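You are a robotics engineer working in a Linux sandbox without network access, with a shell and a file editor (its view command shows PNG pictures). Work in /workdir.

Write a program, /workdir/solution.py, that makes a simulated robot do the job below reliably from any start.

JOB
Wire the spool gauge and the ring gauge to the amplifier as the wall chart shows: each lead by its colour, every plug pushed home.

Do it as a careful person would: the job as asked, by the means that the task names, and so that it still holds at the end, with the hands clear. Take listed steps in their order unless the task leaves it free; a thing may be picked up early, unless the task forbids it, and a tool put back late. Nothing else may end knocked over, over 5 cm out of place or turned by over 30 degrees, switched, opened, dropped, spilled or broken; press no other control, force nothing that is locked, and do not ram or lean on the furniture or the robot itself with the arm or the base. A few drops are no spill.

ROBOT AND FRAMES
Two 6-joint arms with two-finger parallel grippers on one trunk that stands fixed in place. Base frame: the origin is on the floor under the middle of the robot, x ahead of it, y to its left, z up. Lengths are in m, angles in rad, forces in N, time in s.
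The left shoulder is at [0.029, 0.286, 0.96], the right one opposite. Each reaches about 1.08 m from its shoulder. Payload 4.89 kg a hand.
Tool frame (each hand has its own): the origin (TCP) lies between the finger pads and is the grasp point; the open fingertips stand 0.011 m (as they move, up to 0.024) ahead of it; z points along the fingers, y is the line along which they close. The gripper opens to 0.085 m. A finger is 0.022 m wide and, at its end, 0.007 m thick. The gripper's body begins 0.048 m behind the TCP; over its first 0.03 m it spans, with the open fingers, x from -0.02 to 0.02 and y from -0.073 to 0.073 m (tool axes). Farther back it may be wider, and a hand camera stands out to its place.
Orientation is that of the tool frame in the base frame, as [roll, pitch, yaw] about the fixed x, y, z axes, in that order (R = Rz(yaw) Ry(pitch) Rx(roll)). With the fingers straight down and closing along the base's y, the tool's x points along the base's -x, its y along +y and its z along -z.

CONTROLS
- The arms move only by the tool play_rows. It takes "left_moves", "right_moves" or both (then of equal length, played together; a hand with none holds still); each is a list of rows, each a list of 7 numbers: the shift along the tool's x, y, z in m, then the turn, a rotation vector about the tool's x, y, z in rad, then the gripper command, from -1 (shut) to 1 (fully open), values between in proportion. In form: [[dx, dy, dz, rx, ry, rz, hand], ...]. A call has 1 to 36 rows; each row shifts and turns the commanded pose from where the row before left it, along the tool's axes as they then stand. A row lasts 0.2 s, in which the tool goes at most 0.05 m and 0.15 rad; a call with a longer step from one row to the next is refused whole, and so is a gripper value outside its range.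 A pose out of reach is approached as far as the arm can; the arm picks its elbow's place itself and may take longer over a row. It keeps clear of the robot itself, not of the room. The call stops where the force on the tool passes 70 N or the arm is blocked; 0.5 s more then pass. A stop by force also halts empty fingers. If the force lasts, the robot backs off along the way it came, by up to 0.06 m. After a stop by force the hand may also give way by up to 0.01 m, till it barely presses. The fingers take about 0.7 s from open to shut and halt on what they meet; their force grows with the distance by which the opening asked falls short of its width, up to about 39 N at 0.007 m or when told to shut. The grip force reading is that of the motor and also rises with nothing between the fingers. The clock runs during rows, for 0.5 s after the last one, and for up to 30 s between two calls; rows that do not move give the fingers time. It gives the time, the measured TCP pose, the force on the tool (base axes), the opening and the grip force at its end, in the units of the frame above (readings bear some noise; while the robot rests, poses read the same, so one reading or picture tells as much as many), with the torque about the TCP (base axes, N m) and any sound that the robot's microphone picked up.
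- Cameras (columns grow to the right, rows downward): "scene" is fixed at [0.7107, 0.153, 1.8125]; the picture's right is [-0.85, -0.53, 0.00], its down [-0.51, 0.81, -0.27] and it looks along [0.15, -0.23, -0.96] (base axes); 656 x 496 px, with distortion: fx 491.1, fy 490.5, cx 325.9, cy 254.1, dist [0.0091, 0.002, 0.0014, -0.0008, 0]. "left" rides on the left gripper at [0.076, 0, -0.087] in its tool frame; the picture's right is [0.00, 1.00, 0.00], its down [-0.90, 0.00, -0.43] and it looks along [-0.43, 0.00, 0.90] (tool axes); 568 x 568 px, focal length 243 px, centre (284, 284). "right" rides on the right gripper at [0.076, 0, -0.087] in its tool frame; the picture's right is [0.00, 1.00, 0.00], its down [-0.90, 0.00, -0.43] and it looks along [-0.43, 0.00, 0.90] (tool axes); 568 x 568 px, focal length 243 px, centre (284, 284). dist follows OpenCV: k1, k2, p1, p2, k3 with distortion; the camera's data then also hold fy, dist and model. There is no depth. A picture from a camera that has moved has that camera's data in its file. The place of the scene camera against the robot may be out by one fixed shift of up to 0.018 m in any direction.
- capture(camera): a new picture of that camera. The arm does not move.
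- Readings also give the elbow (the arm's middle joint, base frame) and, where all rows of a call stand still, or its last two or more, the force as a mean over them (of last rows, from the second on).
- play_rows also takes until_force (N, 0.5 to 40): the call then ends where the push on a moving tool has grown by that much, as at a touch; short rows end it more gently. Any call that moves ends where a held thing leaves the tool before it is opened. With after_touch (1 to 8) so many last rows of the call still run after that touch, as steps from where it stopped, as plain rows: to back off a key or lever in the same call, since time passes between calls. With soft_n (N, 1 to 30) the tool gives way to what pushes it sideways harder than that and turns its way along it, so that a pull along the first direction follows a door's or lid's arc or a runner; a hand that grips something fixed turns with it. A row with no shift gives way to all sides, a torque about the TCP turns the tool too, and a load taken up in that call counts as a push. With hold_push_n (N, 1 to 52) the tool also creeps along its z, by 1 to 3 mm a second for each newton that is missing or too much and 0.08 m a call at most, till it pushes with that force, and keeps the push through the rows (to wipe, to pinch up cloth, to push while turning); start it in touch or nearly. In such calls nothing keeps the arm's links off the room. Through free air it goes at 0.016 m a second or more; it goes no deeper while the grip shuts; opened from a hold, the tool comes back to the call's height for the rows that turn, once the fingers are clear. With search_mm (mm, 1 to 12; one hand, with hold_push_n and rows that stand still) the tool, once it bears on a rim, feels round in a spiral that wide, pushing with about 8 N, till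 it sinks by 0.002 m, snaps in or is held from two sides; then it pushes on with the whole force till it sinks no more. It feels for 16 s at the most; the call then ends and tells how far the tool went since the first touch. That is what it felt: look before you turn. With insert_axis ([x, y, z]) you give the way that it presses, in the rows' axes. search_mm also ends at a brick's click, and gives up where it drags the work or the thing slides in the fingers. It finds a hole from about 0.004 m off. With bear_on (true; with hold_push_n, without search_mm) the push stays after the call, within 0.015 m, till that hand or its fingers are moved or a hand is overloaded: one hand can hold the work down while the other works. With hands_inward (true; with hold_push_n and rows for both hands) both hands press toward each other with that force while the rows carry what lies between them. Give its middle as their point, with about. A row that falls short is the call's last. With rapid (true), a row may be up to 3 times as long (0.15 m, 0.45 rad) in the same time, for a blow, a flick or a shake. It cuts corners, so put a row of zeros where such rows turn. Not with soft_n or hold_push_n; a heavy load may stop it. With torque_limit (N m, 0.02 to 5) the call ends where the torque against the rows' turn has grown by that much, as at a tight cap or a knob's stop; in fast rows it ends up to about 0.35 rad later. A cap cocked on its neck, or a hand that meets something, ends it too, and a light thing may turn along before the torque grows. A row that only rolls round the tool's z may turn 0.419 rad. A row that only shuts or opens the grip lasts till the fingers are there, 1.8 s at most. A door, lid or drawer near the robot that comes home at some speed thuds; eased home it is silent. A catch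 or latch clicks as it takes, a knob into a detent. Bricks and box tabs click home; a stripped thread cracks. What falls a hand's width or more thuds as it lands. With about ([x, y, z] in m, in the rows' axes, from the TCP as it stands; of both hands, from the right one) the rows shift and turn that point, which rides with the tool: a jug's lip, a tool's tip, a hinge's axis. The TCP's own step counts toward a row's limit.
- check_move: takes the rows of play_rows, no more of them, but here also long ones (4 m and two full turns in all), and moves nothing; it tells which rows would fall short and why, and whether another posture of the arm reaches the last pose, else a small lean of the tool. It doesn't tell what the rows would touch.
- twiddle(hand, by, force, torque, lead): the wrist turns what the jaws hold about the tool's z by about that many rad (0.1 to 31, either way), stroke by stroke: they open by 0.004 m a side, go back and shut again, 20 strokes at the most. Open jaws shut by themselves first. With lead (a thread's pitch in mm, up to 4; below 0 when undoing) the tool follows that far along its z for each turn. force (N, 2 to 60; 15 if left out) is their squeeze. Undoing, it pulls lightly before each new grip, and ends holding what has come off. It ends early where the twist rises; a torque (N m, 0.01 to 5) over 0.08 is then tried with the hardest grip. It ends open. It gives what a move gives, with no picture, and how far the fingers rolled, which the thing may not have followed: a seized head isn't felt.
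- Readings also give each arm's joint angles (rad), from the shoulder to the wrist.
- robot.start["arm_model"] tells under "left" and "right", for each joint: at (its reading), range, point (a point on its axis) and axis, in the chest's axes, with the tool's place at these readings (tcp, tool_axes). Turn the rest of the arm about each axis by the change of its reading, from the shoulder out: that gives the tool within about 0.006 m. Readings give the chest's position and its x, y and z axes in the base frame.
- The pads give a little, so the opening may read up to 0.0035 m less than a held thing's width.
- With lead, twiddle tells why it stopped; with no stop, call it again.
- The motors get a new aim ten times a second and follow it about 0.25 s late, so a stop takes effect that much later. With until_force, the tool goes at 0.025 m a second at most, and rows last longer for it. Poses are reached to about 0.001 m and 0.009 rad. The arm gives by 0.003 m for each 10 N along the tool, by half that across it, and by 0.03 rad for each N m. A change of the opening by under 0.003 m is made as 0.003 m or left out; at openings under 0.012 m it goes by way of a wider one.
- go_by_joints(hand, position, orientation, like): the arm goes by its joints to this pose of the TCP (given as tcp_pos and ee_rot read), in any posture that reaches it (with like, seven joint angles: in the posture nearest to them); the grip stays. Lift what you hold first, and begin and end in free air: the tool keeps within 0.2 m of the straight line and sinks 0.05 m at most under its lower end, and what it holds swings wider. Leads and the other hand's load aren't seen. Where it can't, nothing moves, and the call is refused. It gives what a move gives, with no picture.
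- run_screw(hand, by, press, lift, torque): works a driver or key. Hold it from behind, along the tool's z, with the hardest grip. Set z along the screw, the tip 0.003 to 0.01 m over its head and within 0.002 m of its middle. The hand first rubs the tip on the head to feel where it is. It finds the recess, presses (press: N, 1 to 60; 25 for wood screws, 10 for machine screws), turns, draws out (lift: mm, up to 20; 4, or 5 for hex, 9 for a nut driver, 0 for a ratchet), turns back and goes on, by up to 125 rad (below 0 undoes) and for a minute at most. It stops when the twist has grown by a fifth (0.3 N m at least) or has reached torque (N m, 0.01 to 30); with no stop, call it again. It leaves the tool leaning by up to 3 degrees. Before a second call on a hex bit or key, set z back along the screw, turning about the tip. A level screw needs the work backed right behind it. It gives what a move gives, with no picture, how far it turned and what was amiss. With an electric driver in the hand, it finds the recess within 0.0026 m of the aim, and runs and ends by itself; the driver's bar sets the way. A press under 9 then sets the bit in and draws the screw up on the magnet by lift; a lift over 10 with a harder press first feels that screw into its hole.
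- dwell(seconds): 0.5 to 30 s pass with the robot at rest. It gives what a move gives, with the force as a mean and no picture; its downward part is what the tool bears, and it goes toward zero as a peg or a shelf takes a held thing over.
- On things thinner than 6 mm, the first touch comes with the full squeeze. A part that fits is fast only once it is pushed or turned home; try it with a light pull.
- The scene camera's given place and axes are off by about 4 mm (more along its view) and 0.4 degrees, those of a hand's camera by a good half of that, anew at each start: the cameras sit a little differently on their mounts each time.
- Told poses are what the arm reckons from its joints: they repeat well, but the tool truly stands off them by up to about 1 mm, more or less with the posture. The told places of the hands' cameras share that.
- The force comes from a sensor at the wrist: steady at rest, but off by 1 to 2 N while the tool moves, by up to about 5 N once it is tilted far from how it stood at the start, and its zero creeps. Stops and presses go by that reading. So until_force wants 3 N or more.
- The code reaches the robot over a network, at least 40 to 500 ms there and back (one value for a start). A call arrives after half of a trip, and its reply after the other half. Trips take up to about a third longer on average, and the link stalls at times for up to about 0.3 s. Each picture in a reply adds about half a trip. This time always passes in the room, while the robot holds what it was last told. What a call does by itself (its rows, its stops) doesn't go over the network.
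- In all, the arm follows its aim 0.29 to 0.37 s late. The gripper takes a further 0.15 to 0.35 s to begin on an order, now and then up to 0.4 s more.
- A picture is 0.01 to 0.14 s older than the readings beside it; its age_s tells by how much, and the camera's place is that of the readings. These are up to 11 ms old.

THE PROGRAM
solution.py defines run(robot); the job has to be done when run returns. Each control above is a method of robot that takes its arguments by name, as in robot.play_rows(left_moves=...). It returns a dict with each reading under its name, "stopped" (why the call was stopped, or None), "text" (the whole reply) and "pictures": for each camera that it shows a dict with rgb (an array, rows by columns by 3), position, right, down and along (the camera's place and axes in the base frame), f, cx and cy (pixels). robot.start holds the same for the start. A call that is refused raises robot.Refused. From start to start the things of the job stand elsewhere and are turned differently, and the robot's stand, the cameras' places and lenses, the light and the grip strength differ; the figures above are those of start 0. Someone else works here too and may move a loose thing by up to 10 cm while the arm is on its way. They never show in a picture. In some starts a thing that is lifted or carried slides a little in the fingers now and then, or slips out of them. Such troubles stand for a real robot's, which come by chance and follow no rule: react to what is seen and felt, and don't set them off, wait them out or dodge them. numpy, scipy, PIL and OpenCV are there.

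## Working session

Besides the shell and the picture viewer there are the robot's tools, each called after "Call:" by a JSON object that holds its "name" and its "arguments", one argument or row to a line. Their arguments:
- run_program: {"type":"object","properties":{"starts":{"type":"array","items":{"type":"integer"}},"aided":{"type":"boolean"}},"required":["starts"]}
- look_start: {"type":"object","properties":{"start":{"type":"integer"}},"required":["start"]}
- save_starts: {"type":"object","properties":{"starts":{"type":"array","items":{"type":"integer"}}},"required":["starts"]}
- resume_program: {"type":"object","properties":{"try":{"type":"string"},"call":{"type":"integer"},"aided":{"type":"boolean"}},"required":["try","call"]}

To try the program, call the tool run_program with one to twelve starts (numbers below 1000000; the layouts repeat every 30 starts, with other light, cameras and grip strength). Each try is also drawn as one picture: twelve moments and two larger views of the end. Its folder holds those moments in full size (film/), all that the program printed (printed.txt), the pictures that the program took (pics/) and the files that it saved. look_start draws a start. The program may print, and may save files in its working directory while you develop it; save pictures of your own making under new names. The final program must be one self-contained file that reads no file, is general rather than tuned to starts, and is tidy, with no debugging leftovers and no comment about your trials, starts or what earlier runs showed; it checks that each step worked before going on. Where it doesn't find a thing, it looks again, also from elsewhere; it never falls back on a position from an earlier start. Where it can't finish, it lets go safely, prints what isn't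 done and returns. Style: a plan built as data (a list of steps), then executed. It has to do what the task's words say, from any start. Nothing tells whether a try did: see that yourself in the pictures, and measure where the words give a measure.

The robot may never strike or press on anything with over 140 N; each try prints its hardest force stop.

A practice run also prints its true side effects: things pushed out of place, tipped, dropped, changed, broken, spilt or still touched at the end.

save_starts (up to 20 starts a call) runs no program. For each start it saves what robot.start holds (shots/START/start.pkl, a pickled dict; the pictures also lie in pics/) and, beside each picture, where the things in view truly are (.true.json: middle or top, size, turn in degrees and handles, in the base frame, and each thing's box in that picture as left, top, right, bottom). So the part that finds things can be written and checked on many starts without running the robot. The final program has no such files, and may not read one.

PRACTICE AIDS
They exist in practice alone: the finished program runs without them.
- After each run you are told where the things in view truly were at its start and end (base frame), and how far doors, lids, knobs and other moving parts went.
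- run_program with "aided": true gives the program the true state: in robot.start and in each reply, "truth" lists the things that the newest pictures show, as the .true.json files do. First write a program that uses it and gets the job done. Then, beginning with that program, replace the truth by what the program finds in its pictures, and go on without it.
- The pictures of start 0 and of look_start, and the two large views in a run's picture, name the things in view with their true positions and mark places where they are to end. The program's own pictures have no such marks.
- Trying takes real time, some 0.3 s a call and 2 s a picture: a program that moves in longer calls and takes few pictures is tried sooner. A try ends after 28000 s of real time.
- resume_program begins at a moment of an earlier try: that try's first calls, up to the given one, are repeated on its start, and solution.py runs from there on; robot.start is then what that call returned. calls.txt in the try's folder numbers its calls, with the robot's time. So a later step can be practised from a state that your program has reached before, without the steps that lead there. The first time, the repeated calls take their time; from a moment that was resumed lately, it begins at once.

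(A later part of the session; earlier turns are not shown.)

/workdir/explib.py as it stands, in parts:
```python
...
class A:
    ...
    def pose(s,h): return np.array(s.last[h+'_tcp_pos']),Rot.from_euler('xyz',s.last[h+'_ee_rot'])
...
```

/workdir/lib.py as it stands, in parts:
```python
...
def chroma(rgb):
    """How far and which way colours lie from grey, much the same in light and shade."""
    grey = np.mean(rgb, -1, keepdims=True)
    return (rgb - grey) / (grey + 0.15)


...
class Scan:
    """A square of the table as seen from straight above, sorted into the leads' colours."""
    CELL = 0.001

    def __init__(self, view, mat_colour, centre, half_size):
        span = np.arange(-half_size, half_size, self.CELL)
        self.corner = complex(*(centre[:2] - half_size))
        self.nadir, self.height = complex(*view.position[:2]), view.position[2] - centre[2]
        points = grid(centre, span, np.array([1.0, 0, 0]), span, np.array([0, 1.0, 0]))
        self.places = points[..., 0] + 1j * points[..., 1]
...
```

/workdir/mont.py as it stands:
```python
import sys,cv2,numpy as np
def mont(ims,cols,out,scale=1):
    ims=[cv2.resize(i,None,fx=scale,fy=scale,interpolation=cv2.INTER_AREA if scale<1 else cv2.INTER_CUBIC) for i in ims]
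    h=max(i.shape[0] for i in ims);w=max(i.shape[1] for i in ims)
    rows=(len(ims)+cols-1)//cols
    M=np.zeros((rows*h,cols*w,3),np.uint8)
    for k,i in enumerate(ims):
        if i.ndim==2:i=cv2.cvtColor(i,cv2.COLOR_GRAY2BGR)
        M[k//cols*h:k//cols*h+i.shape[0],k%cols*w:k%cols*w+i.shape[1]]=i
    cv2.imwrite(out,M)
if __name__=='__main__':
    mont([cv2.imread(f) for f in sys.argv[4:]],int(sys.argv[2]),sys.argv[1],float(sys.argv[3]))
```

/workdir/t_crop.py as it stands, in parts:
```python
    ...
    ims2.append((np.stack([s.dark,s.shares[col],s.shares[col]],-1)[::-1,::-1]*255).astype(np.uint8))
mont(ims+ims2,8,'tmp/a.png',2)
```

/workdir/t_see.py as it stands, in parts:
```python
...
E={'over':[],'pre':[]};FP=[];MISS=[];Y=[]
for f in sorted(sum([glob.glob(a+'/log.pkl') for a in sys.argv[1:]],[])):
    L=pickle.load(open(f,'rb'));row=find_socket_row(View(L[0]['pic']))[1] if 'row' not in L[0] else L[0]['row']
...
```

```bash
cd /workdir; cat > m1_see.py <<'EOF'
"""Wires the spool gauge and the ring gauge to the amplifier as the wall chart shows.

Once the sockets are found, places are given in the bench frame: its origin lies on the table under
socket 3, x points into the units' faces and y to the left. A place on the table is a complex number x + iy.
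"""
from collections import namedtuple

import cv2
import numpy as np
from scipy import ndimage
from scipy.optimize import least_squares
from scipy.spatial.transform import Rotation

AHEAD, LEFT, UP = np.eye(3)
SOCKETS = {"A": 0.262, "B": 0.220, "C": 0.178, "1": 0.084, "2": 0.042, "3": 0.0,
           "4": -0.042, "5": -0.084, "D": -0.183, "E": -0.227}
SOCKET_HEIGHT, RING_RADIUS, HOLE_RADIUS = 0.032, 0.0087, 0.0032
PLUG_WIDTH, PLUG_TO_PIN_TIP, PIN_LENGTH = 0.012, 0.023, 0.010
SHADES = {"red": (1.67, 0.52, 0.48), "yellow": (2.0, 1.48, 0.45),
          "green": (0.45, 1.25, 0.72), "blue": (0.39, 0.85, 1.42)}

Plug = namedtuple("Plug", "place yaw score")


def point(place, height=0.0):
    return np.array([np.real(place), np.imag(place), height])


def socket_point(name):
    return point(1j * SOCKETS[name], SOCKET_HEIGHT)


def ramp(value, low, high):
    return np.clip((value - low) / (high - low), 0, 1)


def grid(origin, rows, row_axis, columns, column_axis):
    return origin + rows[:, None, None] * row_axis + columns[None, :, None] * column_axis


# ---------------------------------------------------------------- pictures and sockets

class View:
    """A hand camera's picture, with the camera's place corrected by the error of its mount."""

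    def __init__(self, picture, position, axes, mount):
        self.rgb = np.ascontiguousarray(picture["rgb"][..., :3], dtype=np.float32)
        self.focal = picture["f"]
        self.centre = np.array([picture["cx"], picture["cy"]]) - 0.5
        self.told_position, self.told_axes = position, axes
        self.set_mount(mount)

    def set_mount(self, mount):
        self.position = self.told_position + mount[:3] @ self.told_axes
        self.axes = Rotation.from_rotvec(mount[3:]).as_matrix() @ self.told_axes

    def project(self, points):
        local = (points - self.position) @ self.axes.T
        return local[..., :2] / np.maximum(local[..., 2:], 1e-3) * self.focal + self.centre

    def sees(self, points):
        return np.all(abs(self.project(points) - self.centre) < self.centre - 1, axis=-1)

    def sample(self, points):
        pixels = self.project(points).astype(np.float32)
        return cv2.remap(self.rgb, pixels, None, cv2.INTER_LINEAR, borderMode=cv2.BORDER_REPLICATE)


def ring_scores(view, centre, half_width, half_height, cell):
    """How much each point of an upright face looks like a socket's ring, with the points' heights and sideways places."""
    def span(half):
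        return np.arange(-round(half / cell), round(half / cell) + 1) * cell

    rim = round(0.011 / cell) * cell
    radius = np.hypot(*np.meshgrid(span(rim), span(rim)))
    ring = np.clip(0.5 + np.minimum(RING_RADIUS - radius, radius - HOLE_RADIUS) / max(cell, 0.001), 0, 1)
    heights, places = span(half_height), span(half_width)
    face = view.sample(grid(centre, span(heights[-1] + rim), UP, span(places[-1] + rim), LEFT)).mean(-1)
    return np.nan_to_num(cv2.matchTemplate(face, ring.astype(np.float32), cv2.TM_CCOEFF_NORMED)), heights, places


def find_socket_row(view):
    """The best match of the whole row of sockets: its score and the place of socket 3, in the base frame."""
    cell, best = 0.0015, (0, None)
    for depth in np.arange(0.72, 1.0, 0.004):
        centre = np.array([depth, 0, 0.775])
        scores, heights, places = ring_scores(view, centre, 0.55, 0.04, cell)
        scores = cv2.dilate(np.clip(scores, 0, 1) ** 2, np.ones((2, 2)))
        total = np.mean([ndimage.shift(scores, (0, -round(y / cell)), order=0) for y in SOCKETS.values()], 0)
        row, column = np.unravel_index(total.argmax(), total.shape)
        if total.max() > best[0]:
            best = (total.max(), centre + heights[row] * UP + places[column] * LEFT)
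    return best


def find_ring(view, guess):
    """The pixel of the ring near a guessed point, or None."""
    def peak(before, top, after):
        return cell * (before - after) / min(2 * (before - 2 * top + after), -1e-9)

    cell = 0.0004
    scores, heights, places = ring_scores(view, guess, 0.012, 0.012, cell)
    row, column = np.unravel_index(scores.argmax(), scores.shape)
    if scores.max() < 0.85 or not (0 < row < len(heights) - 1 and 0 < column < len(places) - 1):
        return None
    height = heights[row] + peak(*scores[row - 1:row + 2, column])
    place = places[column] + peak(*scores[row, column - 1:column + 2])
    return view.project(guess + height * UP + place * LEFT)


def fit_bench(views):
    """Fits the bench frame's shift and turn and the camera's mount to the rings in several views."""
    sightings = [(view, socket_point(name), find_ring(view, socket_point(name))) for view in views for name in SOCKETS]
    sightings = [sighting for sighting in sightings if sighting[2] is not None]
    if len(sightings) < 10:
        return None

    def misfit(guess):
        for view in views:
            view.set_mount(guess[4:])
        turn = Rotation.from_euler("z", guess[3])
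        misses = [(view.project(guess[:3] + turn.apply(ring)) - pixel) / 0.3 for view, ring, pixel in sightings]
        return np.concatenate(misses + [guess[4:7] / 0.003, guess[7:] / 0.005])

    fit = least_squares(misfit, np.zeros(10), x_scale=1e-3, loss="soft_l1").x
    return fit[:3], fit[3], fit[4:]


# ---------------------------------------------------------------- leads and plugs

def chroma(rgb):
    """How far and which way colours lie from grey, much the same in light and shade."""
    grey = np.mean(rgb, -1, keepdims=True)
    return (rgb - grey) / (grey + 0.15)


def colour_shares(rgb, ground):
    """How much each pixel has of each lead's colour. The pixels and the brightness round them count the mat as 1."""
    tone = chroma(rgb)
    strength = np.linalg.norm(tone, axis=-1) + 1e-6
    shares = {"white": ramp(rgb.mean(-1) / ground, 1.12, 1.6) * ramp(strength, 0.35, 0.25)}
    for colour, shade in SHADES.items():
        pure = chroma(np.array(shade))
        along = tone @ pure / np.linalg.norm(pure)
        shares[colour] = ramp(along / np.linalg.norm(pure), 0.3, 0.75) * ramp(along / strength, 0.84, 0.92)
    return shares


def patch(along, across, step=0.0015):
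    """Points on a rectangle, given by its ranges along and across a plug."""
    along, across = (np.linspace(low, high, round((high - low) / step) + 1) for low, high in (along, across))
    return (along[:, None] + 1j * across).ravel()


def both_sides(points):
    return np.concatenate([points, points.conj()])


BODY = patch((-0.012, 0.014), (-0.0052, 0.0052))
FLANKS = both_sides(patch((-0.011, 0.013), (0.007, 0.010)))
NOSE = patch((0.016, 0.019), (-0.005, 0.005))
BOOT = patch((-0.0195, -0.0155), (-0.001, 0.001))
TAIL = patch((-0.029, -0.024), (-0.0007, 0.0007))
FINGER_ROOM = both_sides(patch((-0.014, 0.010), (0.008, 0.020)))


class Scan:
    """A square of the table as seen from straight above, sorted into the leads' colours."""
    CELL = 0.001

    def __init__(self, view, mat_colour, centre, half_size):
        span = np.arange(-half_size, half_size, self.CELL)
        points = grid(point(centre, PLUG_WIDTH / 2), span, AHEAD, span, LEFT)
        self.places = points[..., 0] + 1j * points[..., 1]
        self.nadir, self.height = complex(*view.position[:2]), view.position[2] - PLUG_WIDTH / 2
        self.seen = view.sees(points)
        rgb = view.sample(points) / mat_colour
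        ground = np.maximum(cv2.medianBlur((rgb.mean(-1) * 80).clip(0, 255).astype(np.uint8), 35) / 80, 0.1)
        self.shares = {colour: share * self.seen for colour, share in colour_shares(rgb, ground).items()}
        self.dark = ramp(rgb.mean(-1) / ground, 0.9, 0.6) * self.seen
        self.clutter = np.max(list(self.shares.values()), 0)

    def mean(self, image, places, yaws, points, outline=False):
        """The image's mean over points laid out round each place. An outline grows as the plug is seen aslant."""
        turns = np.exp(1j * np.reshape(yaws, (-1, 1)))
        places = np.reshape(places, (-1, 1))
        if outline:
            slant = (places - self.nadir) / self.height / turns
            points = points.real * (1 + 0.33 * abs(slant.real)) + 1j * points.imag * (1 + 0.75 * abs(slant.imag))
        cells = (places + turns * points - self.places[0, 0]) / self.CELL
        return ndimage.map_coordinates(image, [cells.real, cells.imag], order=1).mean(1)

    def plug_scores(self, colour, places, yaws):
        own = self.shares[colour]
        body, flanks, nose = (self.mean(own, places, yaws, part, outline=True) for part in (BODY, FLANKS, NOSE))
        boot = self.mean(np.clip(self.dark - own, 0, 1), places, yaws, BOOT)
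        tail = self.mean(own, places, yaws, TAIL)
        return body * (1 - 0.7 * flanks) * (1 - 0.3 * nose) * (0.5 + 0.5 * boot) * (0.6 + 0.4 * tail)

    def plugs(self, colour):
        """The plugs of this colour that lie on the table, the surest first."""
        filled = ndimage.uniform_filter(self.shares[colour], 9) > 0.6
        filled &= (self.places.real < -0.015) & (self.places.imag > -0.3)
        places = self.places[::2, ::2][filled[::2, ::2]][:1200]
        places, yaws = (part.ravel() for part in np.meshgrid(places, np.radians(np.arange(-180, 180, 12))))
        scores = np.append(self.plug_scores(colour, places, yaws), 0)
        shifts, turns = np.meshgrid(patch((-0.003, 0.003), (-0.003, 0.003)), np.linspace(-0.15, 0.15, 7))
        found = []
        while scores.max() > 0.3:
            place, yaw = places[scores.argmax()], yaws[scores.argmax()]
            scores[scores.argmax()] = 0
            for size in (1, 0.4):
                near = self.plug_scores(colour, place + size * shifts, yaw + size * turns)
                place, yaw = place + size * shifts.flat[near.argmax()], yaw + size * turns.flat[near.argmax()]
            found.append(Plug(place, yaw, near.max()))
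            offsets = (places - place) * np.exp(-1j * yaw)
            scores[:-1][(abs(offsets.real) < 0.022) & (abs(offsets.imag) < 0.010)] = 0
        return found

    def crowding(self, plug):
        """The share of the fingers' room beside a plug that other things take up."""
        return self.mean(self.clutter, plug.place, plug.yaw, FINGER_ROOM)[0]

EOF
cat > m2_arm.py <<'EOF'

# ---------------------------------------------------------------- the arms

TILT = np.radians(15)
OPEN, AJAR = 0.085, 0.024
COMFORTABLE_STRETCH = 0.90


def hand_rotation(yaw=0.0, tilt=TILT):
    """Fingers down, closing across the direction yaw, their tips leaning that way by tilt."""
    return Rotation.from_euler("ZY", [yaw, np.pi - tilt])


class Arm:
    """One arm, moved by absolute poses in its own estimate of the bench frame."""

    def __init__(self, robot, side):
        self.robot, self.side, self.sign = robot, side, 1 if side == "left" else -1
        self.reading = robot.start
        self.origin, self.turn = np.zeros(3), Rotation.identity()
        self.mount, self.mat_colour = np.zeros(6), np.ones(3)
        self.grip = 1.0
        self.aim, self.aim_rotation = self.position, self.rotation

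    @property
    def position(self):
        return self.turn.inv().apply(self.reading[self.side + "_tcp_pos"] - self.origin)

    @property
    def rotation(self):
        return self.turn.inv() * Rotation.from_euler("xyz", self.reading[self.side + "_ee_rot"])

    @property
    def opening(self):
        return self.reading[self.side + "_opening"]

    def shift_frame(self, origin, yaw=0.0):
        turn = Rotation.from_euler("z", yaw)
        self.origin, self.turn = self.origin + self.turn.apply(origin), self.turn * turn
        self.aim, self.aim_rotation = turn.inv().apply(self.aim - origin), turn.inv() * self.aim_rotation

    def stretch(self, position, rotation):
        """The distance from the shoulder to the wrist with the tool at this pose."""
        wrist = self.origin + self.turn.apply(position - rotation.apply([0, 0, 0.242]))
        return np.linalg.norm(wrist - [0.06, 0.42 * self.sign, 0.96])

    def play(self, rows, **options):
        self.reading = self.robot.play_rows(**{self.side + "_moves": np.array(rows).tolist()}, **options)
        return not self.reading["stopped"]

    def move(self, position, rotation=None, opening=None, step=0.04, rest=0, loaded=False, **options):
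        """Moves straight to a pose and tells whether it got there. Under a load, the tool may lag behind its aim."""
        rotation = self.aim_rotation if rotation is None else rotation
        if opening is not None:
            self.grip = 2 * opening / OPEN - 1
        shift, turn = position - self.aim, (self.aim_rotation.inv() * rotation).as_rotvec()
        count = int(np.clip(np.ceil(max(np.linalg.norm(shift) / step, np.linalg.norm(turn) / 0.12)), 1, 36 - rest))
        stages = [self.aim_rotation * Rotation.from_rotvec(turn * row / count) for row in range(count)]
        rows = [[*stage.inv().apply(shift / count), *turn / count, self.grip] for stage in stages]
        arrived = self.play(rows + [[0] * 6 + [self.grip]] * rest, **options)
        part = 1 if arrived else np.clip((self.position - self.aim) @ shift / max(shift @ shift, 1e-12), 0, 1)
        self.aim, self.aim_rotation = self.aim + part * shift, self.aim_rotation * Rotation.from_rotvec(part * turn)
        if not loaded:
            self.trust_reading(0.3 if np.linalg.norm(self.position - self.aim) < 0.003 else 1)
        return arrived

    def trust_reading(self, weight=1):
        """Keeps the reckoned aim from drifting away from the measured pose."""
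        error = (self.aim_rotation.inv() * self.rotation).as_rotvec()
        self.aim = self.aim + weight * (self.position - self.aim)
        self.aim_rotation = self.aim_rotation * Rotation.from_rotvec(weight * error)

    def set_opening(self, opening):
        self.grip = 2 * opening / OPEN - 1
        self.play([[0] * 6 + [self.grip]])

    def rise(self, height):
        if self.aim[2] < height:
            self.move(np.append(self.aim[:2], height))

    def stand_by(self):
        self.move(self.turn.inv().apply([0.58, 0.34 * self.sign, 1.02] - self.origin), hand_rotation(tilt=0))

    def look(self):
        picture = self.robot.capture(camera=self.side)["pictures"][self.side]
        position = self.turn.inv().apply(picture["position"] - self.origin)
        axes = self.turn.inv().apply([picture[axis] for axis in ("right", "down", "along")])
        return View(picture, position, axes, self.mount)

    def scan(self, centre, half_size):
        return Scan(self.look(), self.mat_colour, centre, half_size)

EOF
cat > m3_job.py <<'EOF'

# ---------------------------------------------------------------- the job

PLAN = [
    ("yellow", -0.07 + 0.43j, -0.07 + 0.375j),
    ("red", "A", -0.06 + 0.22j),
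    ("blue", "C", "1"),
    ("white", -0.06 + 0.025j, -0.06 - 0.03j),
    ("green", "5", "D"),
    ("white", "4", "E"),
    ("red", "2"),
    ("yellow", "B", "3"),
]
GRASP_BEHIND, GRASP_HEIGHT, CARRY_HEIGHT, LOOK_HEIGHT = 0.009, 0.0275, 0.085, 0.19


class Trouble(Exception):
    """A step did not work."""


def grasp_point(plug, height=GRASP_HEIGHT):
    return point(plug.place - GRASP_BEHIND * np.exp(1j * plug.yaw), height)


def target_place(target):
    return PIN_LENGTH - PLUG_TO_PIN_TIP + 1j * SOCKETS[target] if target in SOCKETS else target


class Job:
    def __init__(self, robot):
        self.arms = [Arm(robot, side) for side in ("left", "right")]
        self.arm = self.arms[0]
        self.wired = {}
        self.last_seen = {}

    def use(self, arm):
        if arm is not self.arm:
            self.arm.rise(LOOK_HEIGHT)
            self.arm.stand_by()
            self.arm = arm

    def find_bench(self):
        self.arms[1].stand_by()
        self.arm.move(np.array([0.68, 0.08, 0.92]), hand_rotation(tilt=np.radians(35)), rest=1)
        score, socket = find_socket_row(self.arm.look())
        for arm in self.arms:
            arm.shift_frame(socket - SOCKET_HEIGHT * UP)
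        for arm in self.arms:
            self.use(arm)
            views = []
            for x, y, z, tilt, yaw in [(-0.10, 0.13, 0.125, 0, 0), (-0.06, 0.05, 0.095, 15, 40), (-0.06, 0.13, 0.095, 15, -40),
                                       (-0.06, 0.13, 0.095, 45, 0), (-0.05, 0.2, 0.075, 20, 0), (-0.05, 0.05, 0.075, 20, 0)]:
                arm.move(np.array([x, y * arm.sign, z]), hand_rotation(*np.radians([yaw * arm.sign, tilt])), AJAR if z < 0.1 else OPEN, rest=1)
                views.append(arm.look())
            mat = grid(np.zeros(3), np.arange(-0.24, -0.08, 0.003), AHEAD, np.arange(-0.24, 0.3, 0.003), LEFT)
            arm.mat_colour = np.median(views[0].sample(mat)[views[0].sees(mat)], 0)
            origin, yaw, arm.mount = fit_bench(views)
            arm.shift_frame(origin, yaw)

    def overview(self, y):
        position, rotation = np.array([-0.09, y, LOOK_HEIGHT]), hand_rotation(tilt=0)
        if self.arm.stretch(position, rotation) > COMFORTABLE_STRETCH + 0.02:
            self.use(min(self.arms, key=lambda arm: arm.stretch(position, rotation)))
        while self.arm.stretch(position, rotation) > COMFORTABLE_STRETCH:
            position += 0.01 * self.arm.sign * LEFT
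        self.arm.move(position, rotation, OPEN, rest=1)
        return self.arm.scan(-0.14 + 1j * y, 0.19)

    def loose_plugs(self, colour, near):
        count = 2 - list(self.wired.values()).count(colour)
        for shift in (0, 0.1, -0.1):
            scan = self.overview(near + shift)
            plugs = [plug for plug in scan.plugs(colour) if plug.score > 0.5][:count]
            if len(plugs) == count:
                return scan, sorted(plugs, key=lambda plug: -plug.place.imag)
        raise Trouble(f"the {colour} plugs were not found")

    def pick(self, colour, plug):
        arm = self.arm
        arm.move(grasp_point(plug, CARRY_HEIGHT), hand_rotation(plug.yaw), AJAR, rest=1)
        scan = arm.scan(plug.place, 0.06)
        near = [seen for seen in scan.plugs(colour) if abs(seen.place - plug.place) < 0.012]
        if not near:
            raise Trouble("the plug is gone")
        plug = near[0]
        crowding = scan.crowding(plug)
        note(plug, crowding)
        for height in (GRASP_HEIGHT, GRASP_HEIGHT + 0.004)[int(crowding > 0.04):]:
            if arm.aim[2] > height + 0.015:
                arm.move(grasp_point(plug, height + 0.015), hand_rotation(plug.yaw), until_force=5)
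            if not arm.move(grasp_point(plug, height), step=0.002, until_force=4):
                arm.move(arm.position + 0.001 * UP)
            if arm.position[2] > GRASP_HEIGHT + 0.007:
                break
            arm.set_opening(0)
            if abs(arm.opening - PLUG_WIDTH) < 0.0015:
                held = arm.rotation.inv().apply(point(plug.place, PLUG_WIDTH / 2) - arm.position) * [1, 0, 1]
                arm.look()
                return held
            arm.set_opening(AJAR)
        arm.rise(CARRY_HEIGHT)
        raise Trouble("no grip on the plug")

    def carry(self, position):
        arm = self.arm
        for goal, rotation in ((np.append(arm.aim[:2], CARRY_HEIGHT), None), (np.append(position[:2], CARRY_HEIGHT), hand_rotation())):
            for _ in range(3):
                if arm.move(goal, rotation, until_force=6):
                    break
        if abs(arm.opening - PLUG_WIDTH) > 0.0015:
            raise Trouble("the plug slipped out")

    def put_down(self, held, place):
        arm = self.arm
        position = point(place, PLUG_WIDTH / 2 + 0.001) - hand_rotation().apply(held)
        self.carry(position)
        arm.move(position + 0.012 * UP, until_force=5)
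        arm.move(position, step=0.002, until_force=4)
        arm.set_opening(AJAR)
        arm.rise(CARRY_HEIGHT)

    def plug_in(self, colour, held, socket):
        arm = self.arm
        touching = socket_point(socket) - PLUG_TO_PIN_TIP * AHEAD - hand_rotation().apply(held)
        self.carry(touching - 0.02 * AHEAD)
        arm.move(touching - 0.012 * AHEAD, until_force=6, rest=1)
        arm.look()
        arm.move(touching - 0.004 * AHEAD)
        arm.play([[0] * 6 + [arm.grip]] * 2, hold_push_n=32, search_mm=4, insert_axis=arm.rotation.inv().apply(AHEAD).tolist())
        arm.trust_reading()
        note("depth", arm.position - touching)
        arm.look()
        if arm.position[0] - touching[0] < 0.006:
            arm.move(touching - 0.02 * AHEAD)
            self.put_down(held, -0.07 + 1j * SOCKETS[socket])
            raise Trouble("the pin did not go in")
        arm.set_opening(AJAR + 0.002)
        arm.move(arm.aim + [-0.005, 0, 0.04], rest=1)
        arm.look()
        self.wired[socket] = colour

    def bring(self, colour, plug, target):
        poses = [(grasp_point(plug), hand_rotation(plug.yaw)), (point(target_place(target), 0.05), hand_rotation())]

        def stretch(arm):
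            return max(arm.stretch(*pose) for pose in poses)

        if stretch(self.arm) > COMFORTABLE_STRETCH:
            self.use(min(self.arms, key=stretch))
        held = self.pick(colour, plug)
        if target in SOCKETS:
            self.plug_in(colour, held, target)
        else:
            self.put_down(held, target)

    def carry_out(self, colour, *targets):
        targets, laid = list(targets), None
        failures = 0
        while targets and failures < 3:
            try:
                self.use(self.arms[colour in ("white", "green")])
                scan, plugs = self.loose_plugs(colour, self.last_seen.get(colour, {"yellow": 0.27, "red": 0.14, "blue": 0.03, "white": -0.09, "green": -0.2}[colour]))
                if len(targets) == 2:
                    end = int(sum(plug.place.imag for plug in plugs) > sum(target_place(target).imag for target in targets))
                    plug, target = plugs[end], targets[end]
                else:
                    plug, target = max(plugs, key=lambda plug: abs(plug.place - laid) if laid else 0), targets[0]
                note("STEP", colour, target, plugs)
                self.bring(colour, plug, target)
                targets.remove(target)
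                laid = None if target in SOCKETS else target
                rest = [p.place.imag for p in plugs if p is not plug] + ([target.imag] if laid else [])
                if rest:
                    self.last_seen[colour] = np.mean(rest)
            except Trouble as trouble:
                print(colour, targets, trouble)
                self.arm.set_opening(AJAR)
                self.arm.rise(CARRY_HEIGHT)
                failures += 1


def run(robot):
    job = Job(robot)
    job.find_bench()
    for step in PLAN:
        job.carry_out(*step)
    job.overview(0.13)
    job.use(job.arms[1])
    job.overview(-0.1)
    job.arm.stand_by()
    print(job.wired)
EOF
cat > dev.py <<'EOF'


# ======== development wrapper
import pickle, inspect, traceback, time
np.set_printoptions(precision=4, suppress=True, linewidth=200)
LOG, TEXT = [], []
def _fmt(a):
    if isinstance(a, Plug): return 'P(%.0f,%.0f,%.0fd,%.2f)' % (a.place.real*1000, a.place.imag*1000, np.degrees(a.yaw), a.score)
    if isinstance(a, (list, tuple)): return '[' + ' '.join(map(_fmt, a)) + ']'
    if isinstance(a, (float, np.floating)): return '%.4f' % a
    if isinstance(a, complex): return '(%.0f,%.0f)' % (a.real*1000, a.imag*1000)
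    return str(a)
def note(*a): TEXT.append('# ' + ' '.join(map(_fmt, a)))
_print = print
def print(*a): note('PRINT', *a); _print(*a)
def _who():
    return next((f.function for f in inspect.stack(0)[2:] if f.function not in ('play', 'move', 'look', 'scan', 'rise', 'set_opening', '_who')), '')
class _Proxy:
    def __init__(s, robot): s.robot, s.start, s.Refused, s.n, s.last = robot, robot.start, robot.Refused, 0, None
    def __getattr__(s, name):
        def call(**k):
            s.n += 1; s.last = getattr(s.robot, name)(**k); return s.last
        return call
_play, _look = Arm.play, Arm.look
def play(self, rows, **o):
    ok = _play(self, rows, **o); r = self.reading
    extra = [l for l in r['text'].split('\n') if not l.startswith(('left', 'right', 'chest', 't:', 'stopped'))]
    TEXT.append('%d %s t%.0f %s %s F%s o%.1f %s %s %s' % (self.robot.n, self.side[0], r['t'], _who(), (self.position*1000).round(1), np.round(r[self.side+'_contact_force'], 1), self.opening*1000, ','.join('%s=%s' % (k[:6], v) for k, v in o.items() if k != 'insert_axis'), r['stopped'] or '', ' '.join(extra)))
    return ok
def look(self):
    v = _look(self); r = self.robot.last; tag = _who()
    truth = [dict(t, local=self.turn.inv().apply(np.array(t['centre']) - self.origin)) for t in r.get('truth') or [] if t['name'].endswith('plug')]
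    TEXT.append('%d look %d %s' % (self.robot.n, len(LOG), tag))
    p = r['pictures'][self.side]
    LOG.append(dict(tag=tag, side=self.side, n=self.robot.n, png=cv2.imencode('.png', np.ascontiguousarray(p['rgb']))[1].tobytes(), f=p['f'], cx=p['cx'], cy=p['cy'], position=v.told_position, axes=v.told_axes,
        mount=self.mount.copy(), mat=self.mat_colour.copy(), truth=truth, tcp=self.position, rot=self.rotation.as_matrix(), opening=self.opening, origin=self.origin.copy()))
    return v
Arm.play, Arm.look = play, look
_run = run
def run(robot):
    try: _run(_Proxy(robot))
    except Exception: _print(traceback.format_exc()[-600:]); TEXT.append(traceback.format_exc())
    finally:
        pickle.dump(LOG, open('log.pkl', 'wb')); open('trace.txt', 'w').write('\n'.join(TEXT) + '\n')
EOF
cat > build.sh <<'EOF'
cat m1_see.py m2_arm.py m3_job.py > lib.py; cat lib.py dev.py > solution.py; python -c "import solution"
EOF
sh build.sh
```

```text
(no output)
```

Call:
{"name": "run_program", "arguments": {
  "starts": [0,5],
  "aided": true
}}

```text
start 0: the program ran to its end; ended at 593 s after 315 calls; force stops 0; side effects: none; picture: runs/010_start0/film.png
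truly, at the start (base frame, m): yellow lead middle [0.664, 0.261, 0.743]; yellow plug middle [0.775, 0.254, 0.746], turned 74.0 degrees; yellow plug middle [0.762, 0.208, 0.746], turned 74.0 degrees; red lead middle [0.644, 0.103, 0.743]; red plug middle [0.751, 0.135, 0.746], turned 94.0 degrees; red plug middle [0.755, 0.087, 0.746], turned 94.0 degrees; blue lead middle [0.694, 0.015, 0.743]; blue plug middle [0.806, 0.022, 0.746], turned 81.0 degrees; blue plug middle [0.799, -0.025, 0.746], turned 81.0 degrees; white lead middle [0.628, -0.123, 0.743]; white plug middle [0.739, -0.111, 0.746], turned 84.0 degrees; white plug middle [0.734, -0.158, 0.746], turned 84.0 degrees; green lead middle [0.643, -0.283, 0.743]; green plug middle [0.744, -0.235, 0.746], turned 103.0 degrees; green plug middle [0.755, -0.282, 0.746], turned 103.0 degrees; brass end stop middle [0.72, -0.375, 0.758], turned -90.0 degrees
truly, at the end (base frame, m): yellow lead middle [0.738, 0.066, 0.763]; yellow plug middle [0.833, 0.176, 0.774], turned 88.0 degrees; yellow plug middle [0.836, -0.045, 0.772], turned 89.0 degrees; red lead middle [0.738, 0.105, 0.76]; red plug middle [0.834, 0.217, 0.772], turned 91.0 degrees; red plug middle [0.836, -0.003, 0.772], turned 89.0 degrees; blue lead middle [0.729, 0.085, 0.755]; blue plug middle [0.836, 0.133, 0.772], turned 90.0 degrees; blue plug middle [0.836, 0.039, 0.772], turned 90.0 degrees; white lead middle [0.735, -0.18, 0.761]; white plug middle [0.836, -0.087, 0.773], turned 90.0 degrees; white plug middle [0.836, -0.272, 0.772], turned 90.0 degrees; green lead middle [0.729, -0.18, 0.757]; green plug middle [0.836, -0.129, 0.772], turned 90.0 degrees; green plug middle [0.835, -0.228, 0.773], turned 90.0 degrees; vee block middle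 [0.68, -0.43, 0.758], turned -90.0 degrees
red ['A', (-0.06+0.22j)] the pin did not go in
{'A': 'red', 'C': 'blue', '1': 'blue', '5': 'green', 'D': 'green', 'E': 'white', '4': 'white', '2': 'red', '3': 'yellow', 'B': 'yellow'}

start 5: the program ran to its end; ended at 516 s after 296 calls; force stops 0; side effects: none; picture: runs/010_start5/film.png
truly, at the start (base frame, m): yellow lead middle [0.644, 0.171, 0.744]; yellow plug middle [0.749, 0.208, 0.746], turned 98.0 degrees; yellow plug middle [0.755, 0.16, 0.746], turned 98.0 degrees; red lead middle [0.655, 0.098, 0.744]; red plug middle [0.763, 0.091, 0.746], turned 73.0 degrees; red plug middle [0.756, 0.044, 0.746], turned 73.0 degrees; blue lead middle [0.645, -0.053, 0.744]; blue plug middle [0.75, -0.016, 0.746], turned 99.0 degrees; blue plug middle [0.757, -0.063, 0.746], turned 94.0 degrees; white lead middle [0.643, -0.116, 0.744]; white plug middle [0.755, -0.12, 0.746], turned 75.0 degrees; white plug middle [0.743, -0.167, 0.746], turned 76.0 degrees; green lead middle [0.687, -0.307, 0.743]; green plug middle [0.789, -0.261, 0.746], turned 102.0 degrees; green plug middle [0.799, -0.308, 0.746], turned 102.0 degrees; brass end stop middle [0.72, -0.375, 0.758], turned -90.0 degrees
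truly, at the end (base frame, m): yellow lead middle [0.763, 0.081, 0.772]; yellow plug middle [0.836, 0.175, 0.773], turned 90.0 degrees; yellow plug middle [0.836, -0.044, 0.773], turned 88.0 degrees; red lead middle [0.769, 0.084, 0.763]; red plug middle [0.836, 0.216, 0.772], turned 93.0 degrees; red plug middle [0.836, -0.002, 0.772], turned 89.0 degrees; blue lead middle [0.747, 0.043, 0.754]; blue plug middle [0.836, 0.133, 0.772], turned 92.0 degrees; blue plug middle [0.836, 0.039, 0.772], turned 91.0 degrees; white lead middle [0.75, -0.127, 0.758]; white plug middle [0.804, 0.045, 0.75], turned 142.0 degrees; white plug middle [0.836, -0.271, 0.773], turned 89.0 degrees; green lead middle [0.729, -0.177, 0.756]; green plug middle [0.836, -0.129, 0.772], turned 90.0 degrees; green plug middle [0.836, -0.228, 0.773], turned 90.0 degrees; vee block middle [0.68, -0.43, 0.758], turned -90.0 degrees
white ['4'] the white plugs were not found
white ['4'] the white plugs were not found
white ['4'] the white plugs were not found
{'A': 'red', 'C': 'blue', '1': 'blue', '5': 'green', 'D': 'green', 'E': 'white', '2': 'red', '3': 'yellow', 'B': 'yellow'}
```

```bash
cd /workdir; grep -n "STEP\|depth\|hold_p\|PRINT\|# P" runs/010_start0/trace.txt | cut -c1-330 | sed 's/hold_p=32,search=4//' | head -70
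```

```text
34:# STEP yellow (-70,430) [P(-74,300,-15d,0.90) P(-87,254,-16d,0.88)]
37:# P(-75,300,-16d,0.87) 0.0003
50:# STEP yellow (-70,375) [P(-69,430,9d,0.89) P(-86,255,-35d,0.89)]
53:# P(-86,255,-33d,0.87) 0.0002
66:# STEP red A [P(-99,180,5d,0.87) P(-95,132,3d,0.91)]
69:# P(-99,180,4d,0.86) 0.0000
79:73 l t140 plug_in [-26.  261.8  55.1] F[-6.9  9.4  0.2] o12.4   the left tool went since the first touch: [0.0037, -0.0003, 0.0014]
80:# depth [ 0.0059 -0.0002  0.0016]
89:# PRINT red [A (-60,220)] the pin did not go in
93:# STEP red A [P(-69,262,1d,0.84) P(-90,134,-33d,0.88)]
96:# P(-69,262,0d,0.87) 0.0000
106:96 l t182 plug_in [-21.  262.2  56.2] F[-2.4 -0.8  2.3] o12.4  stopped in row 2 (left hand): it sank and bears again, or is held from two sides; the commanded pose is now the measured one the left tool went since the first touch: [0.0089, 0.0004, 0.0024]
107:# depth [0.0112 0.0002 0.0027]
114:# STEP red (-60,220) [P(-90,134,-34d,0.89)]
117:# P(-91,134,-34d,0.86) 0.0000
130:# STEP blue C [P(-43,68,-7d,0.88) P(-51,20,-8d,0.88)]
133:# P(-44,67,-9d,0.90) 0.0013
143:128 l t241 plug_in [-20.3 177.7  54.3] F[-2.3 -0.3  2. ] o12.4  stopped in row 2 (left hand): it sank and bears again, or is held from two sides; the commanded pose is now the measured one the left tool went since the first touch: [0.0097, -0.0001, 0.0017] heard: snap
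144:# depth [ 0.012  -0.0003  0.0012]
151:# STEP blue 1 [P(-49,21,-27d,0.88)]
154:# P(-49,21,-28d,0.88) 0.0002
164:146 l t270 plug_in [-19.4  84.1  54.1] F[-2.   0.5  3.6] o12.4  stopped in row 2 (left hand): it sank and bears again, or is held from two sides; the commanded pose is now the measured one the left tool went since the first touch: [0.0082, 0.0, 0.0014] heard: snap
165:# depth [0.0126 0.0001 0.0013]
174:# STEP white (-60,25) [P(-111,-65,-6d,0.92) P(-117,-113,-6d,0.92)]
177:# P(-110,-66,-6d,0.84) 0.0000
190:# STEP white (-60,-30) [P(-60,26,1d,0.85) P(-113,-112,-35d,0.89)]
193:# P(-111,-112,-34d,0.82) 0.0000
206:# STEP green 5 [P(-107,-190,14d,0.84) P(-96,-237,12d,0.83)]
209:# P(-105,-189,13d,0.87) 0.0001
219:194 r t359 plug_in [-19.5 -83.6  54.4] F[-2.8 -0.3  0.9] o12.4  stopped in row 2 (right hand): it sank and bears again, or is held from two sides; the commanded pose is now the measured one the right tool went since the first touch: [0.0082, 0.0005, 0.0013] heard: snap
220:# depth [0.0121 0.0004 0.0012]
227:# STEP green D [P(-90,-232,-42d,0.82)]
230:# P(-89,-233,-42d,0.84) 0.0000
240:212 r t390 plug_in [ -21.5 -182.7   55.8] F[-1.9 -0.1  1.6] o12.4  stopped in row 2 (right hand): it sank and bears again, or is held from two sides; the commanded pose is now the measured one the right tool went since the first touch: [0.0084, 0.0001, 0.0027] heard: snap
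241:# depth [0.0111 0.0003 0.0022]
248:# STEP white E [P(-61,25,0d,0.87) P(-61,-31,-1d,0.88)]
251:# P(-60,-30,1d,0.87) 0.0000
261:230 r t425 plug_in [ -19.3 -226.6   54.2] F[-2.3 -0.7  2.3] o12.4  stopped in row 2 (right hand): it sank and bears again, or is held from two sides; the commanded pose is now the measured one the right tool went since the first touch: [0.0077, 0.0004, 0.0012] heard: snap
262:# depth [0.0121 0.0004 0.0007]
269:# STEP white 4 [P(-68,-4,53d,0.80)]
272:# P(-68,-1,54d,0.84) 0.0000
282:248 r t454 plug_in [-19.5 -41.6  55. ] F[-2.3 -1.5  1.5] o12.4  stopped in row 2 (right hand): it sank and bears again, or is held from two sides; the commanded pose is now the measured one the right tool went since the first touch: [0.0084, 0.0006, 0.0013] heard: snap
283:# depth [0.0131 0.0004 0.0016]
292:# STEP red 2 [P(-54,217,-3d,0.89)]
295:# P(-54,217,-2d,0.88) 0.0000
305:268 l t493 plug_in [-19.6  42.1  54.8] F[-2.  -0.8  2. ] o12.4  stopped in row 2 (left hand): it sank and bears again, or is held from two sides; the commanded pose is now the measured one the left tool went since the first touch: [0.0078, -0.0001, 0.0013] heard: snap
306:# depth [0.0119 0.0001 0.0013]
313:# STEP yellow 3 [P(-67,429,18d,0.88) P(-68,375,7d,0.89)]
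316:# P(-69,376,7d,0.89) 0.0001
326:286 l t537 plug_in [-18.   -0.5  55. ] F[-3.2  1.4  2.2] o12.4  stopped in row 2 (left hand): it sank and bears again, or is held from two sides; the commanded pose is now the measured one the left tool went since the first touch: [0.0106, -0.0002, 0.0016] heard: snap
327:# depth [ 0.0136 -0.0005  0.0013]
334:# STEP yellow B [P(-92,283,67d,0.85)]
337:# P(-93,286,68d,0.87) 0.0001
347:304 l t579 plug_in [-21.4 220.8  56.4] F[-2.2 -0.5  2.3] o12.4  stopped in row 2 (left hand): it sank and bears again, or is held from two sides; the commanded pose is now the measured one the left tool went since the first touch: [0.0075, 0.0007, 0.0041]
348:# depth [0.0105 0.0008 0.0034]
360:# PRINT {'A': 'red', 'C': 'blue', '1': 'blue', '5': 'green', 'D': 'green', 'E': 'white', '4': 'white', '2': 'red', '3': 'yellow', 'B': 'yellow'}
```

```bash
cd /workdir; cat > show.py <<'EOF'
import sys,pickle
from lib import *
from mont import mont
def load(d): return pickle.load(open((d if '/' in d else 'runs/'+d)+'/log.pkl','rb'))
def view(e):
    rgb=cv2.imdecode(np.frombuffer(e['png'],np.uint8),1)
    return View(dict(rgb=rgb,f=e['f'],cx=e['cx'],cy=e['cy']),e['position'],e['axes'],e['mount'])
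def top(e,cell=0.001,h=0.34,w=0.42,x0=0.03,y0=None):
    v=view(e);y0=e['tcp'][1] if y0 is None else y0
    P=grid(np.array([x0,y0+w/2,0.006]),np.arange(0,h,cell),-AHEAD,np.arange(0,w,cell),-LEFT)
    return np.ascontiguousarray((v.sample(P)*v.sees(P)[...,None]*1.25)[...,::-1].clip(0,255).astype(np.uint8))
def label(im,t):
    im=np.ascontiguousarray(im);cv2.putText(im,str(t),(3,14),0,0.5,(0,255,255),1);return im
def crop(e,box=(200,400,204,364)):
    return (view(e).rgb[box[0]:box[1],box[2]:box[3],::-1]*1.5).clip(0,255).astype(np.uint8)
if __name__=='__main__':
    mode,d=sys.argv[1:3];L=load(d);idx=[int(a) for a in sys.argv[3:]]
    if mode=='over':
        idx=idx or [k for k,e in enumerate(L) if e['tag']=='overview']
        mont([label(top(L[k]),k) for k in idx],min(5,len(idx)),'tmp/a.png',0.85 if len(idx)>4 else 1.1)
    if mode=='crop':
        mont([label(crop(L[k]),k) for k in idx],min(8,len(idx)),'tmp/a.png',1.4)
    if mode=='full':
        mont([label(crop(L[k],(0,568,0,568))[::-1,::-1],k) for k in idx],min(3,len(idx)),'tmp/a.png',1)
EOF
python show.py over 010_start5
```

```text
(no output)
```

View /workdir/tmp/a.png

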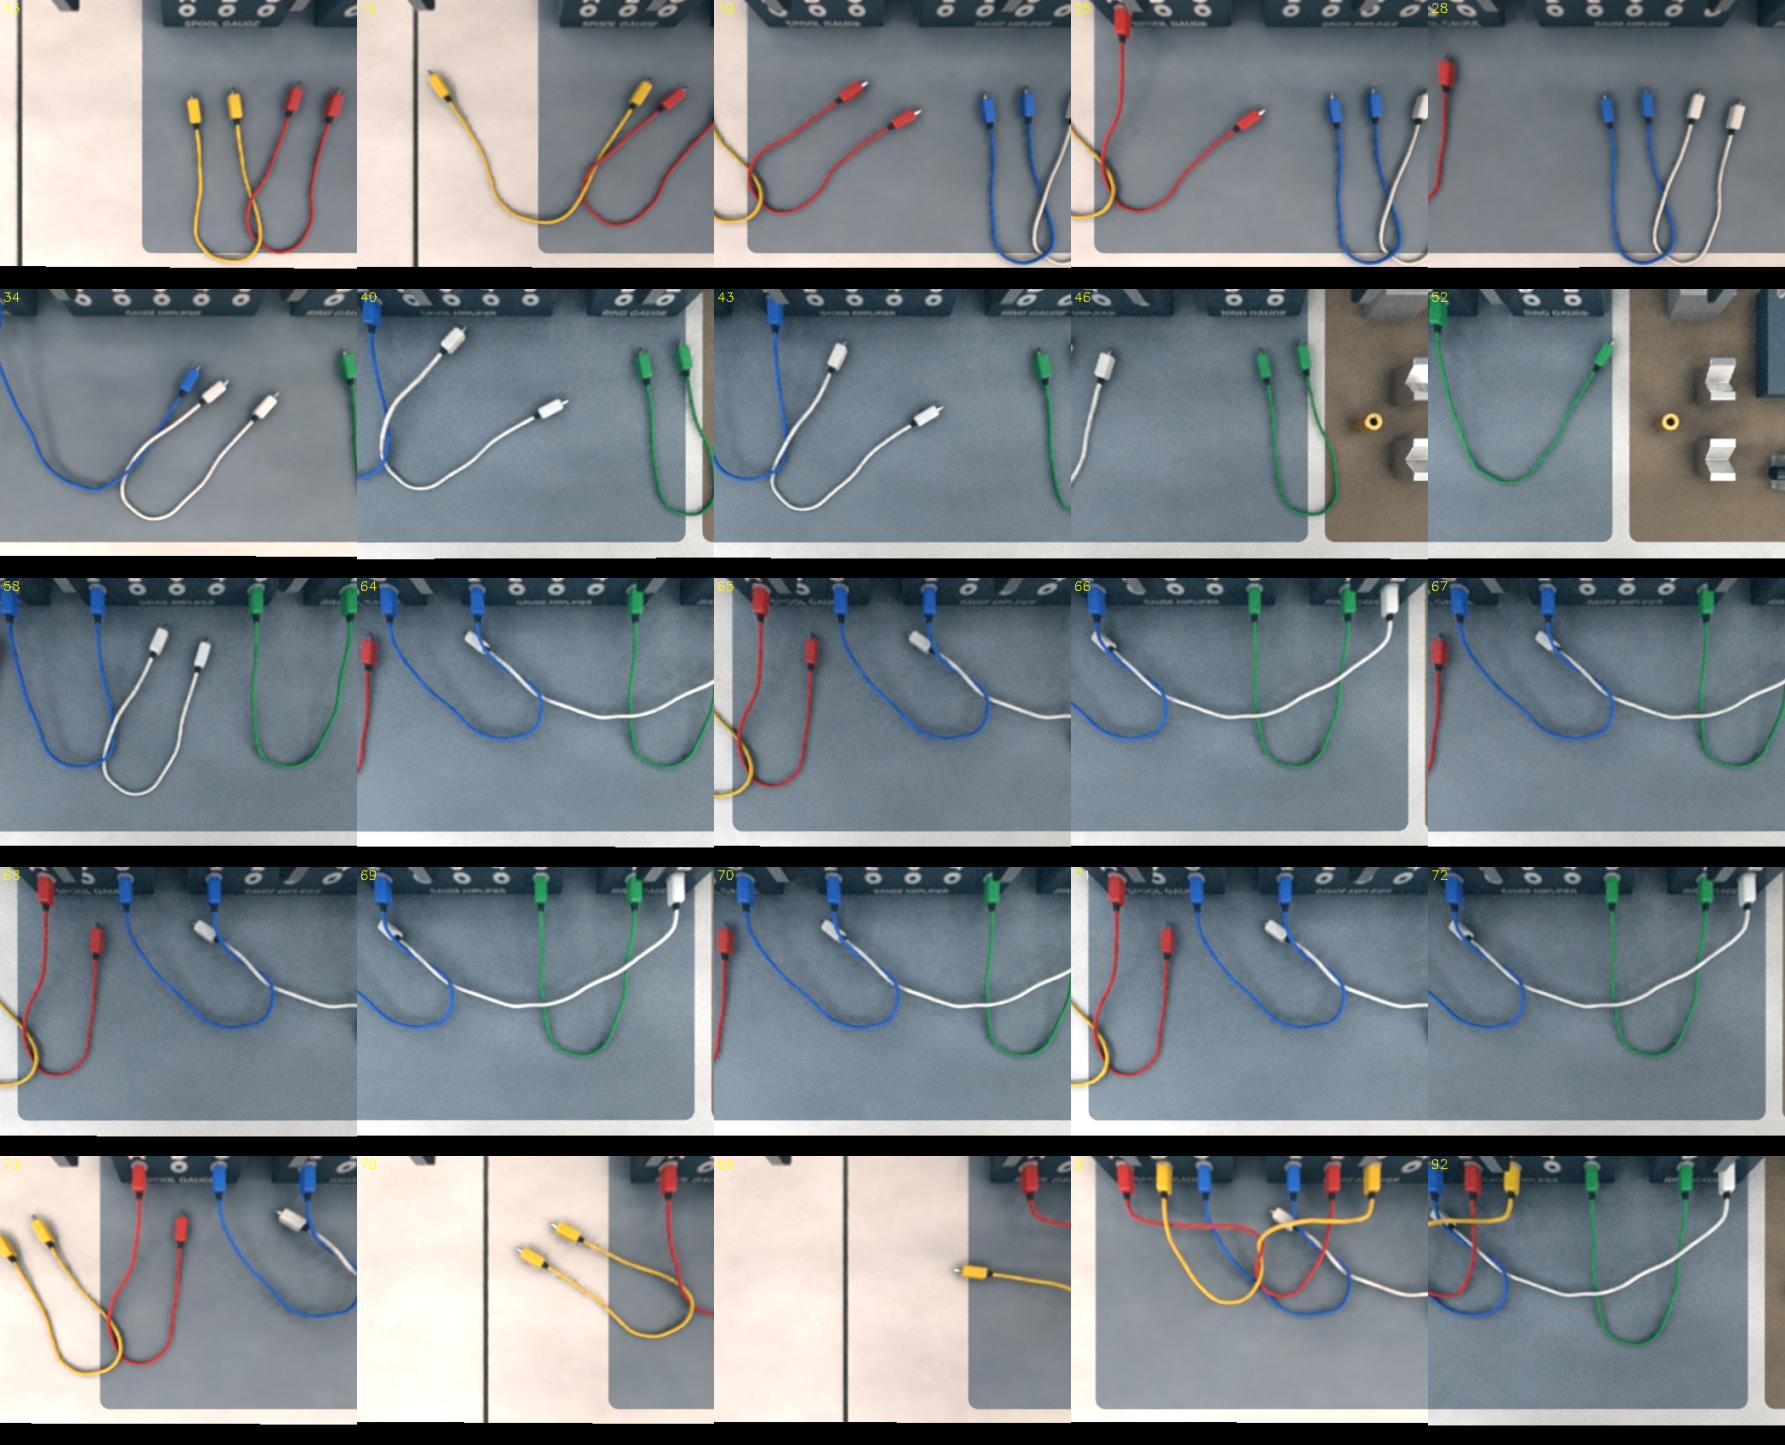

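```bash
cd /workdir; cat > t_ins.py <<'EOF'
import sys
from show import *
np.set_printoptions(precision=1,suppress=True,linewidth=200)
L=load(sys.argv[1]);ims=[]
for k,e in enumerate(L):
    if e['tag']=='plug_in' and L[k-1]['tag']=='pick':
        out=[]
        for j in (k-1,k,k+1,k+2):
            f=L[j];c=f['tcp']+f['rot']@[-0.004,0,0.023]
            if j==k+2:c=L[j-1]['tcp']+f['rot']@[-0.004,0,0.023]
            t=min(f['truth'],key=lambda t:np.linalg.norm(t['local']-c))
            out.append('%s%s t%s'%((t['local']*1000),(f['rot'].T@(t['local']-f['tcp'])*1000)[[0,2]] if j<k+2 else '',t.get('tilt')))
        print(k,t['name'][:3],*out)
        ims+= [label(crop(L[j],(270,380,254,314)),j) for j in (k-1,k,k+1)]
print(t)
mont(ims,12,'tmp/a.png',2.5)
EOF
python t_ins.py 010_start0
```

```text
22 red [-99.7 179.3   5.3][-2.6 23.7] t90 [-34.7 262.3  32.3][-3.4 23.3] t90 [-18.7 261.3  32.3][-2.4 23.8] t87 [-69.7 262.3   5.3] t90
27 red [-69.7 262.3   5.3][-2.9 23.7] t90 [-35.7 262.3  31.3][-2.3 23.5] t90 [-16.7 262.3  33.3][-2.  23.2] t83 [-16.7 262.3  32.3] t86
36 blu [-44.8  67.3   5.3][-2.6 23.3] t90 [-34.7 178.3  32.3][-3.3 23. ] t90 [-14.7 178.3  32.3][-2.2 22.6] t87 [-14.7 178.3  32.3] t87
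42 blu [-50.8  21.3   5.3][-1.6 22.7] t90 [-36.8  84.3  31.3][-1.9 22.7] t90 [-14.8  84.3  32.3][-0.8 22.3] t87 [-14.8  84.3  32.3] t87
54 gre [-106.1 -190.     5.7][-1.8 22.8] t90 [-35.1 -84.   31.7][-2.  22.7] t90 [-14.1 -84.1  32.7][-1.4 22.3] t87 [-14.1 -84.1  32.7] t87
60 gre [ -89.2 -233.     5.7][-3.5 23.6] t90 [ -35.1 -183.    32.7][-3.  23.1] t90 [ -15.1 -183.1   33.7][-2.9 22.8] t85 [ -15.1 -183.1   32.7] t86
66 whi [-61.  -30.    5.7][-1.1 22.8] t90 [ -36.2 -227.    31.7][-1.  22.7] t90 [ -14.2 -227.1   32.7][-0.9 22.1] t88 [ -14.2 -227.1   32.7] t88
72 whi [-68.   -2.    5.7][-2.6 23.2] t90 [-36.  -42.   31.7][-2.5 23. ] t90 [-14.  -42.1  32.7][-1.7 22.9] t87 [-14.  -42.1  32.7] t87
78 red [-55.7 217.3   5.3][-0.8 23.2] t90 [-35.8  42.3  32.3][-1.5 23. ] t90 [-14.8  42.3  32.3][-0.6 23. ] t87 [-14.8  42.3  32.3] t87
84 yel [-69.7 375.3   5.3][-1.5 23.6] t90 [-35.8   0.3  32.3][-1.7 23.7] t90 [-14.8   0.3  32.3][-0.8 22.9] t86 [-14.8   0.3  32.3] t87
90 yel [-93.7 285.3   5.3][-2.1 23. ] t90 [-36.7 219.3  31.3][-1.5 22.9] t90 [-17.7 221.3  34.3][-1.3 22.4] t82 [-17.7 221.3  33.3] t84
{'name': 'yellow plug', 'centre': [0.833, 0.176, 0.774], 'size': [0.012, 0.012, 0.046], 'yaw': 88.0, 'tilt': 84, 'foot_top_z': [0.766, 0.783], 'local': array([-0. ,  0.2,  0. ])}
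```

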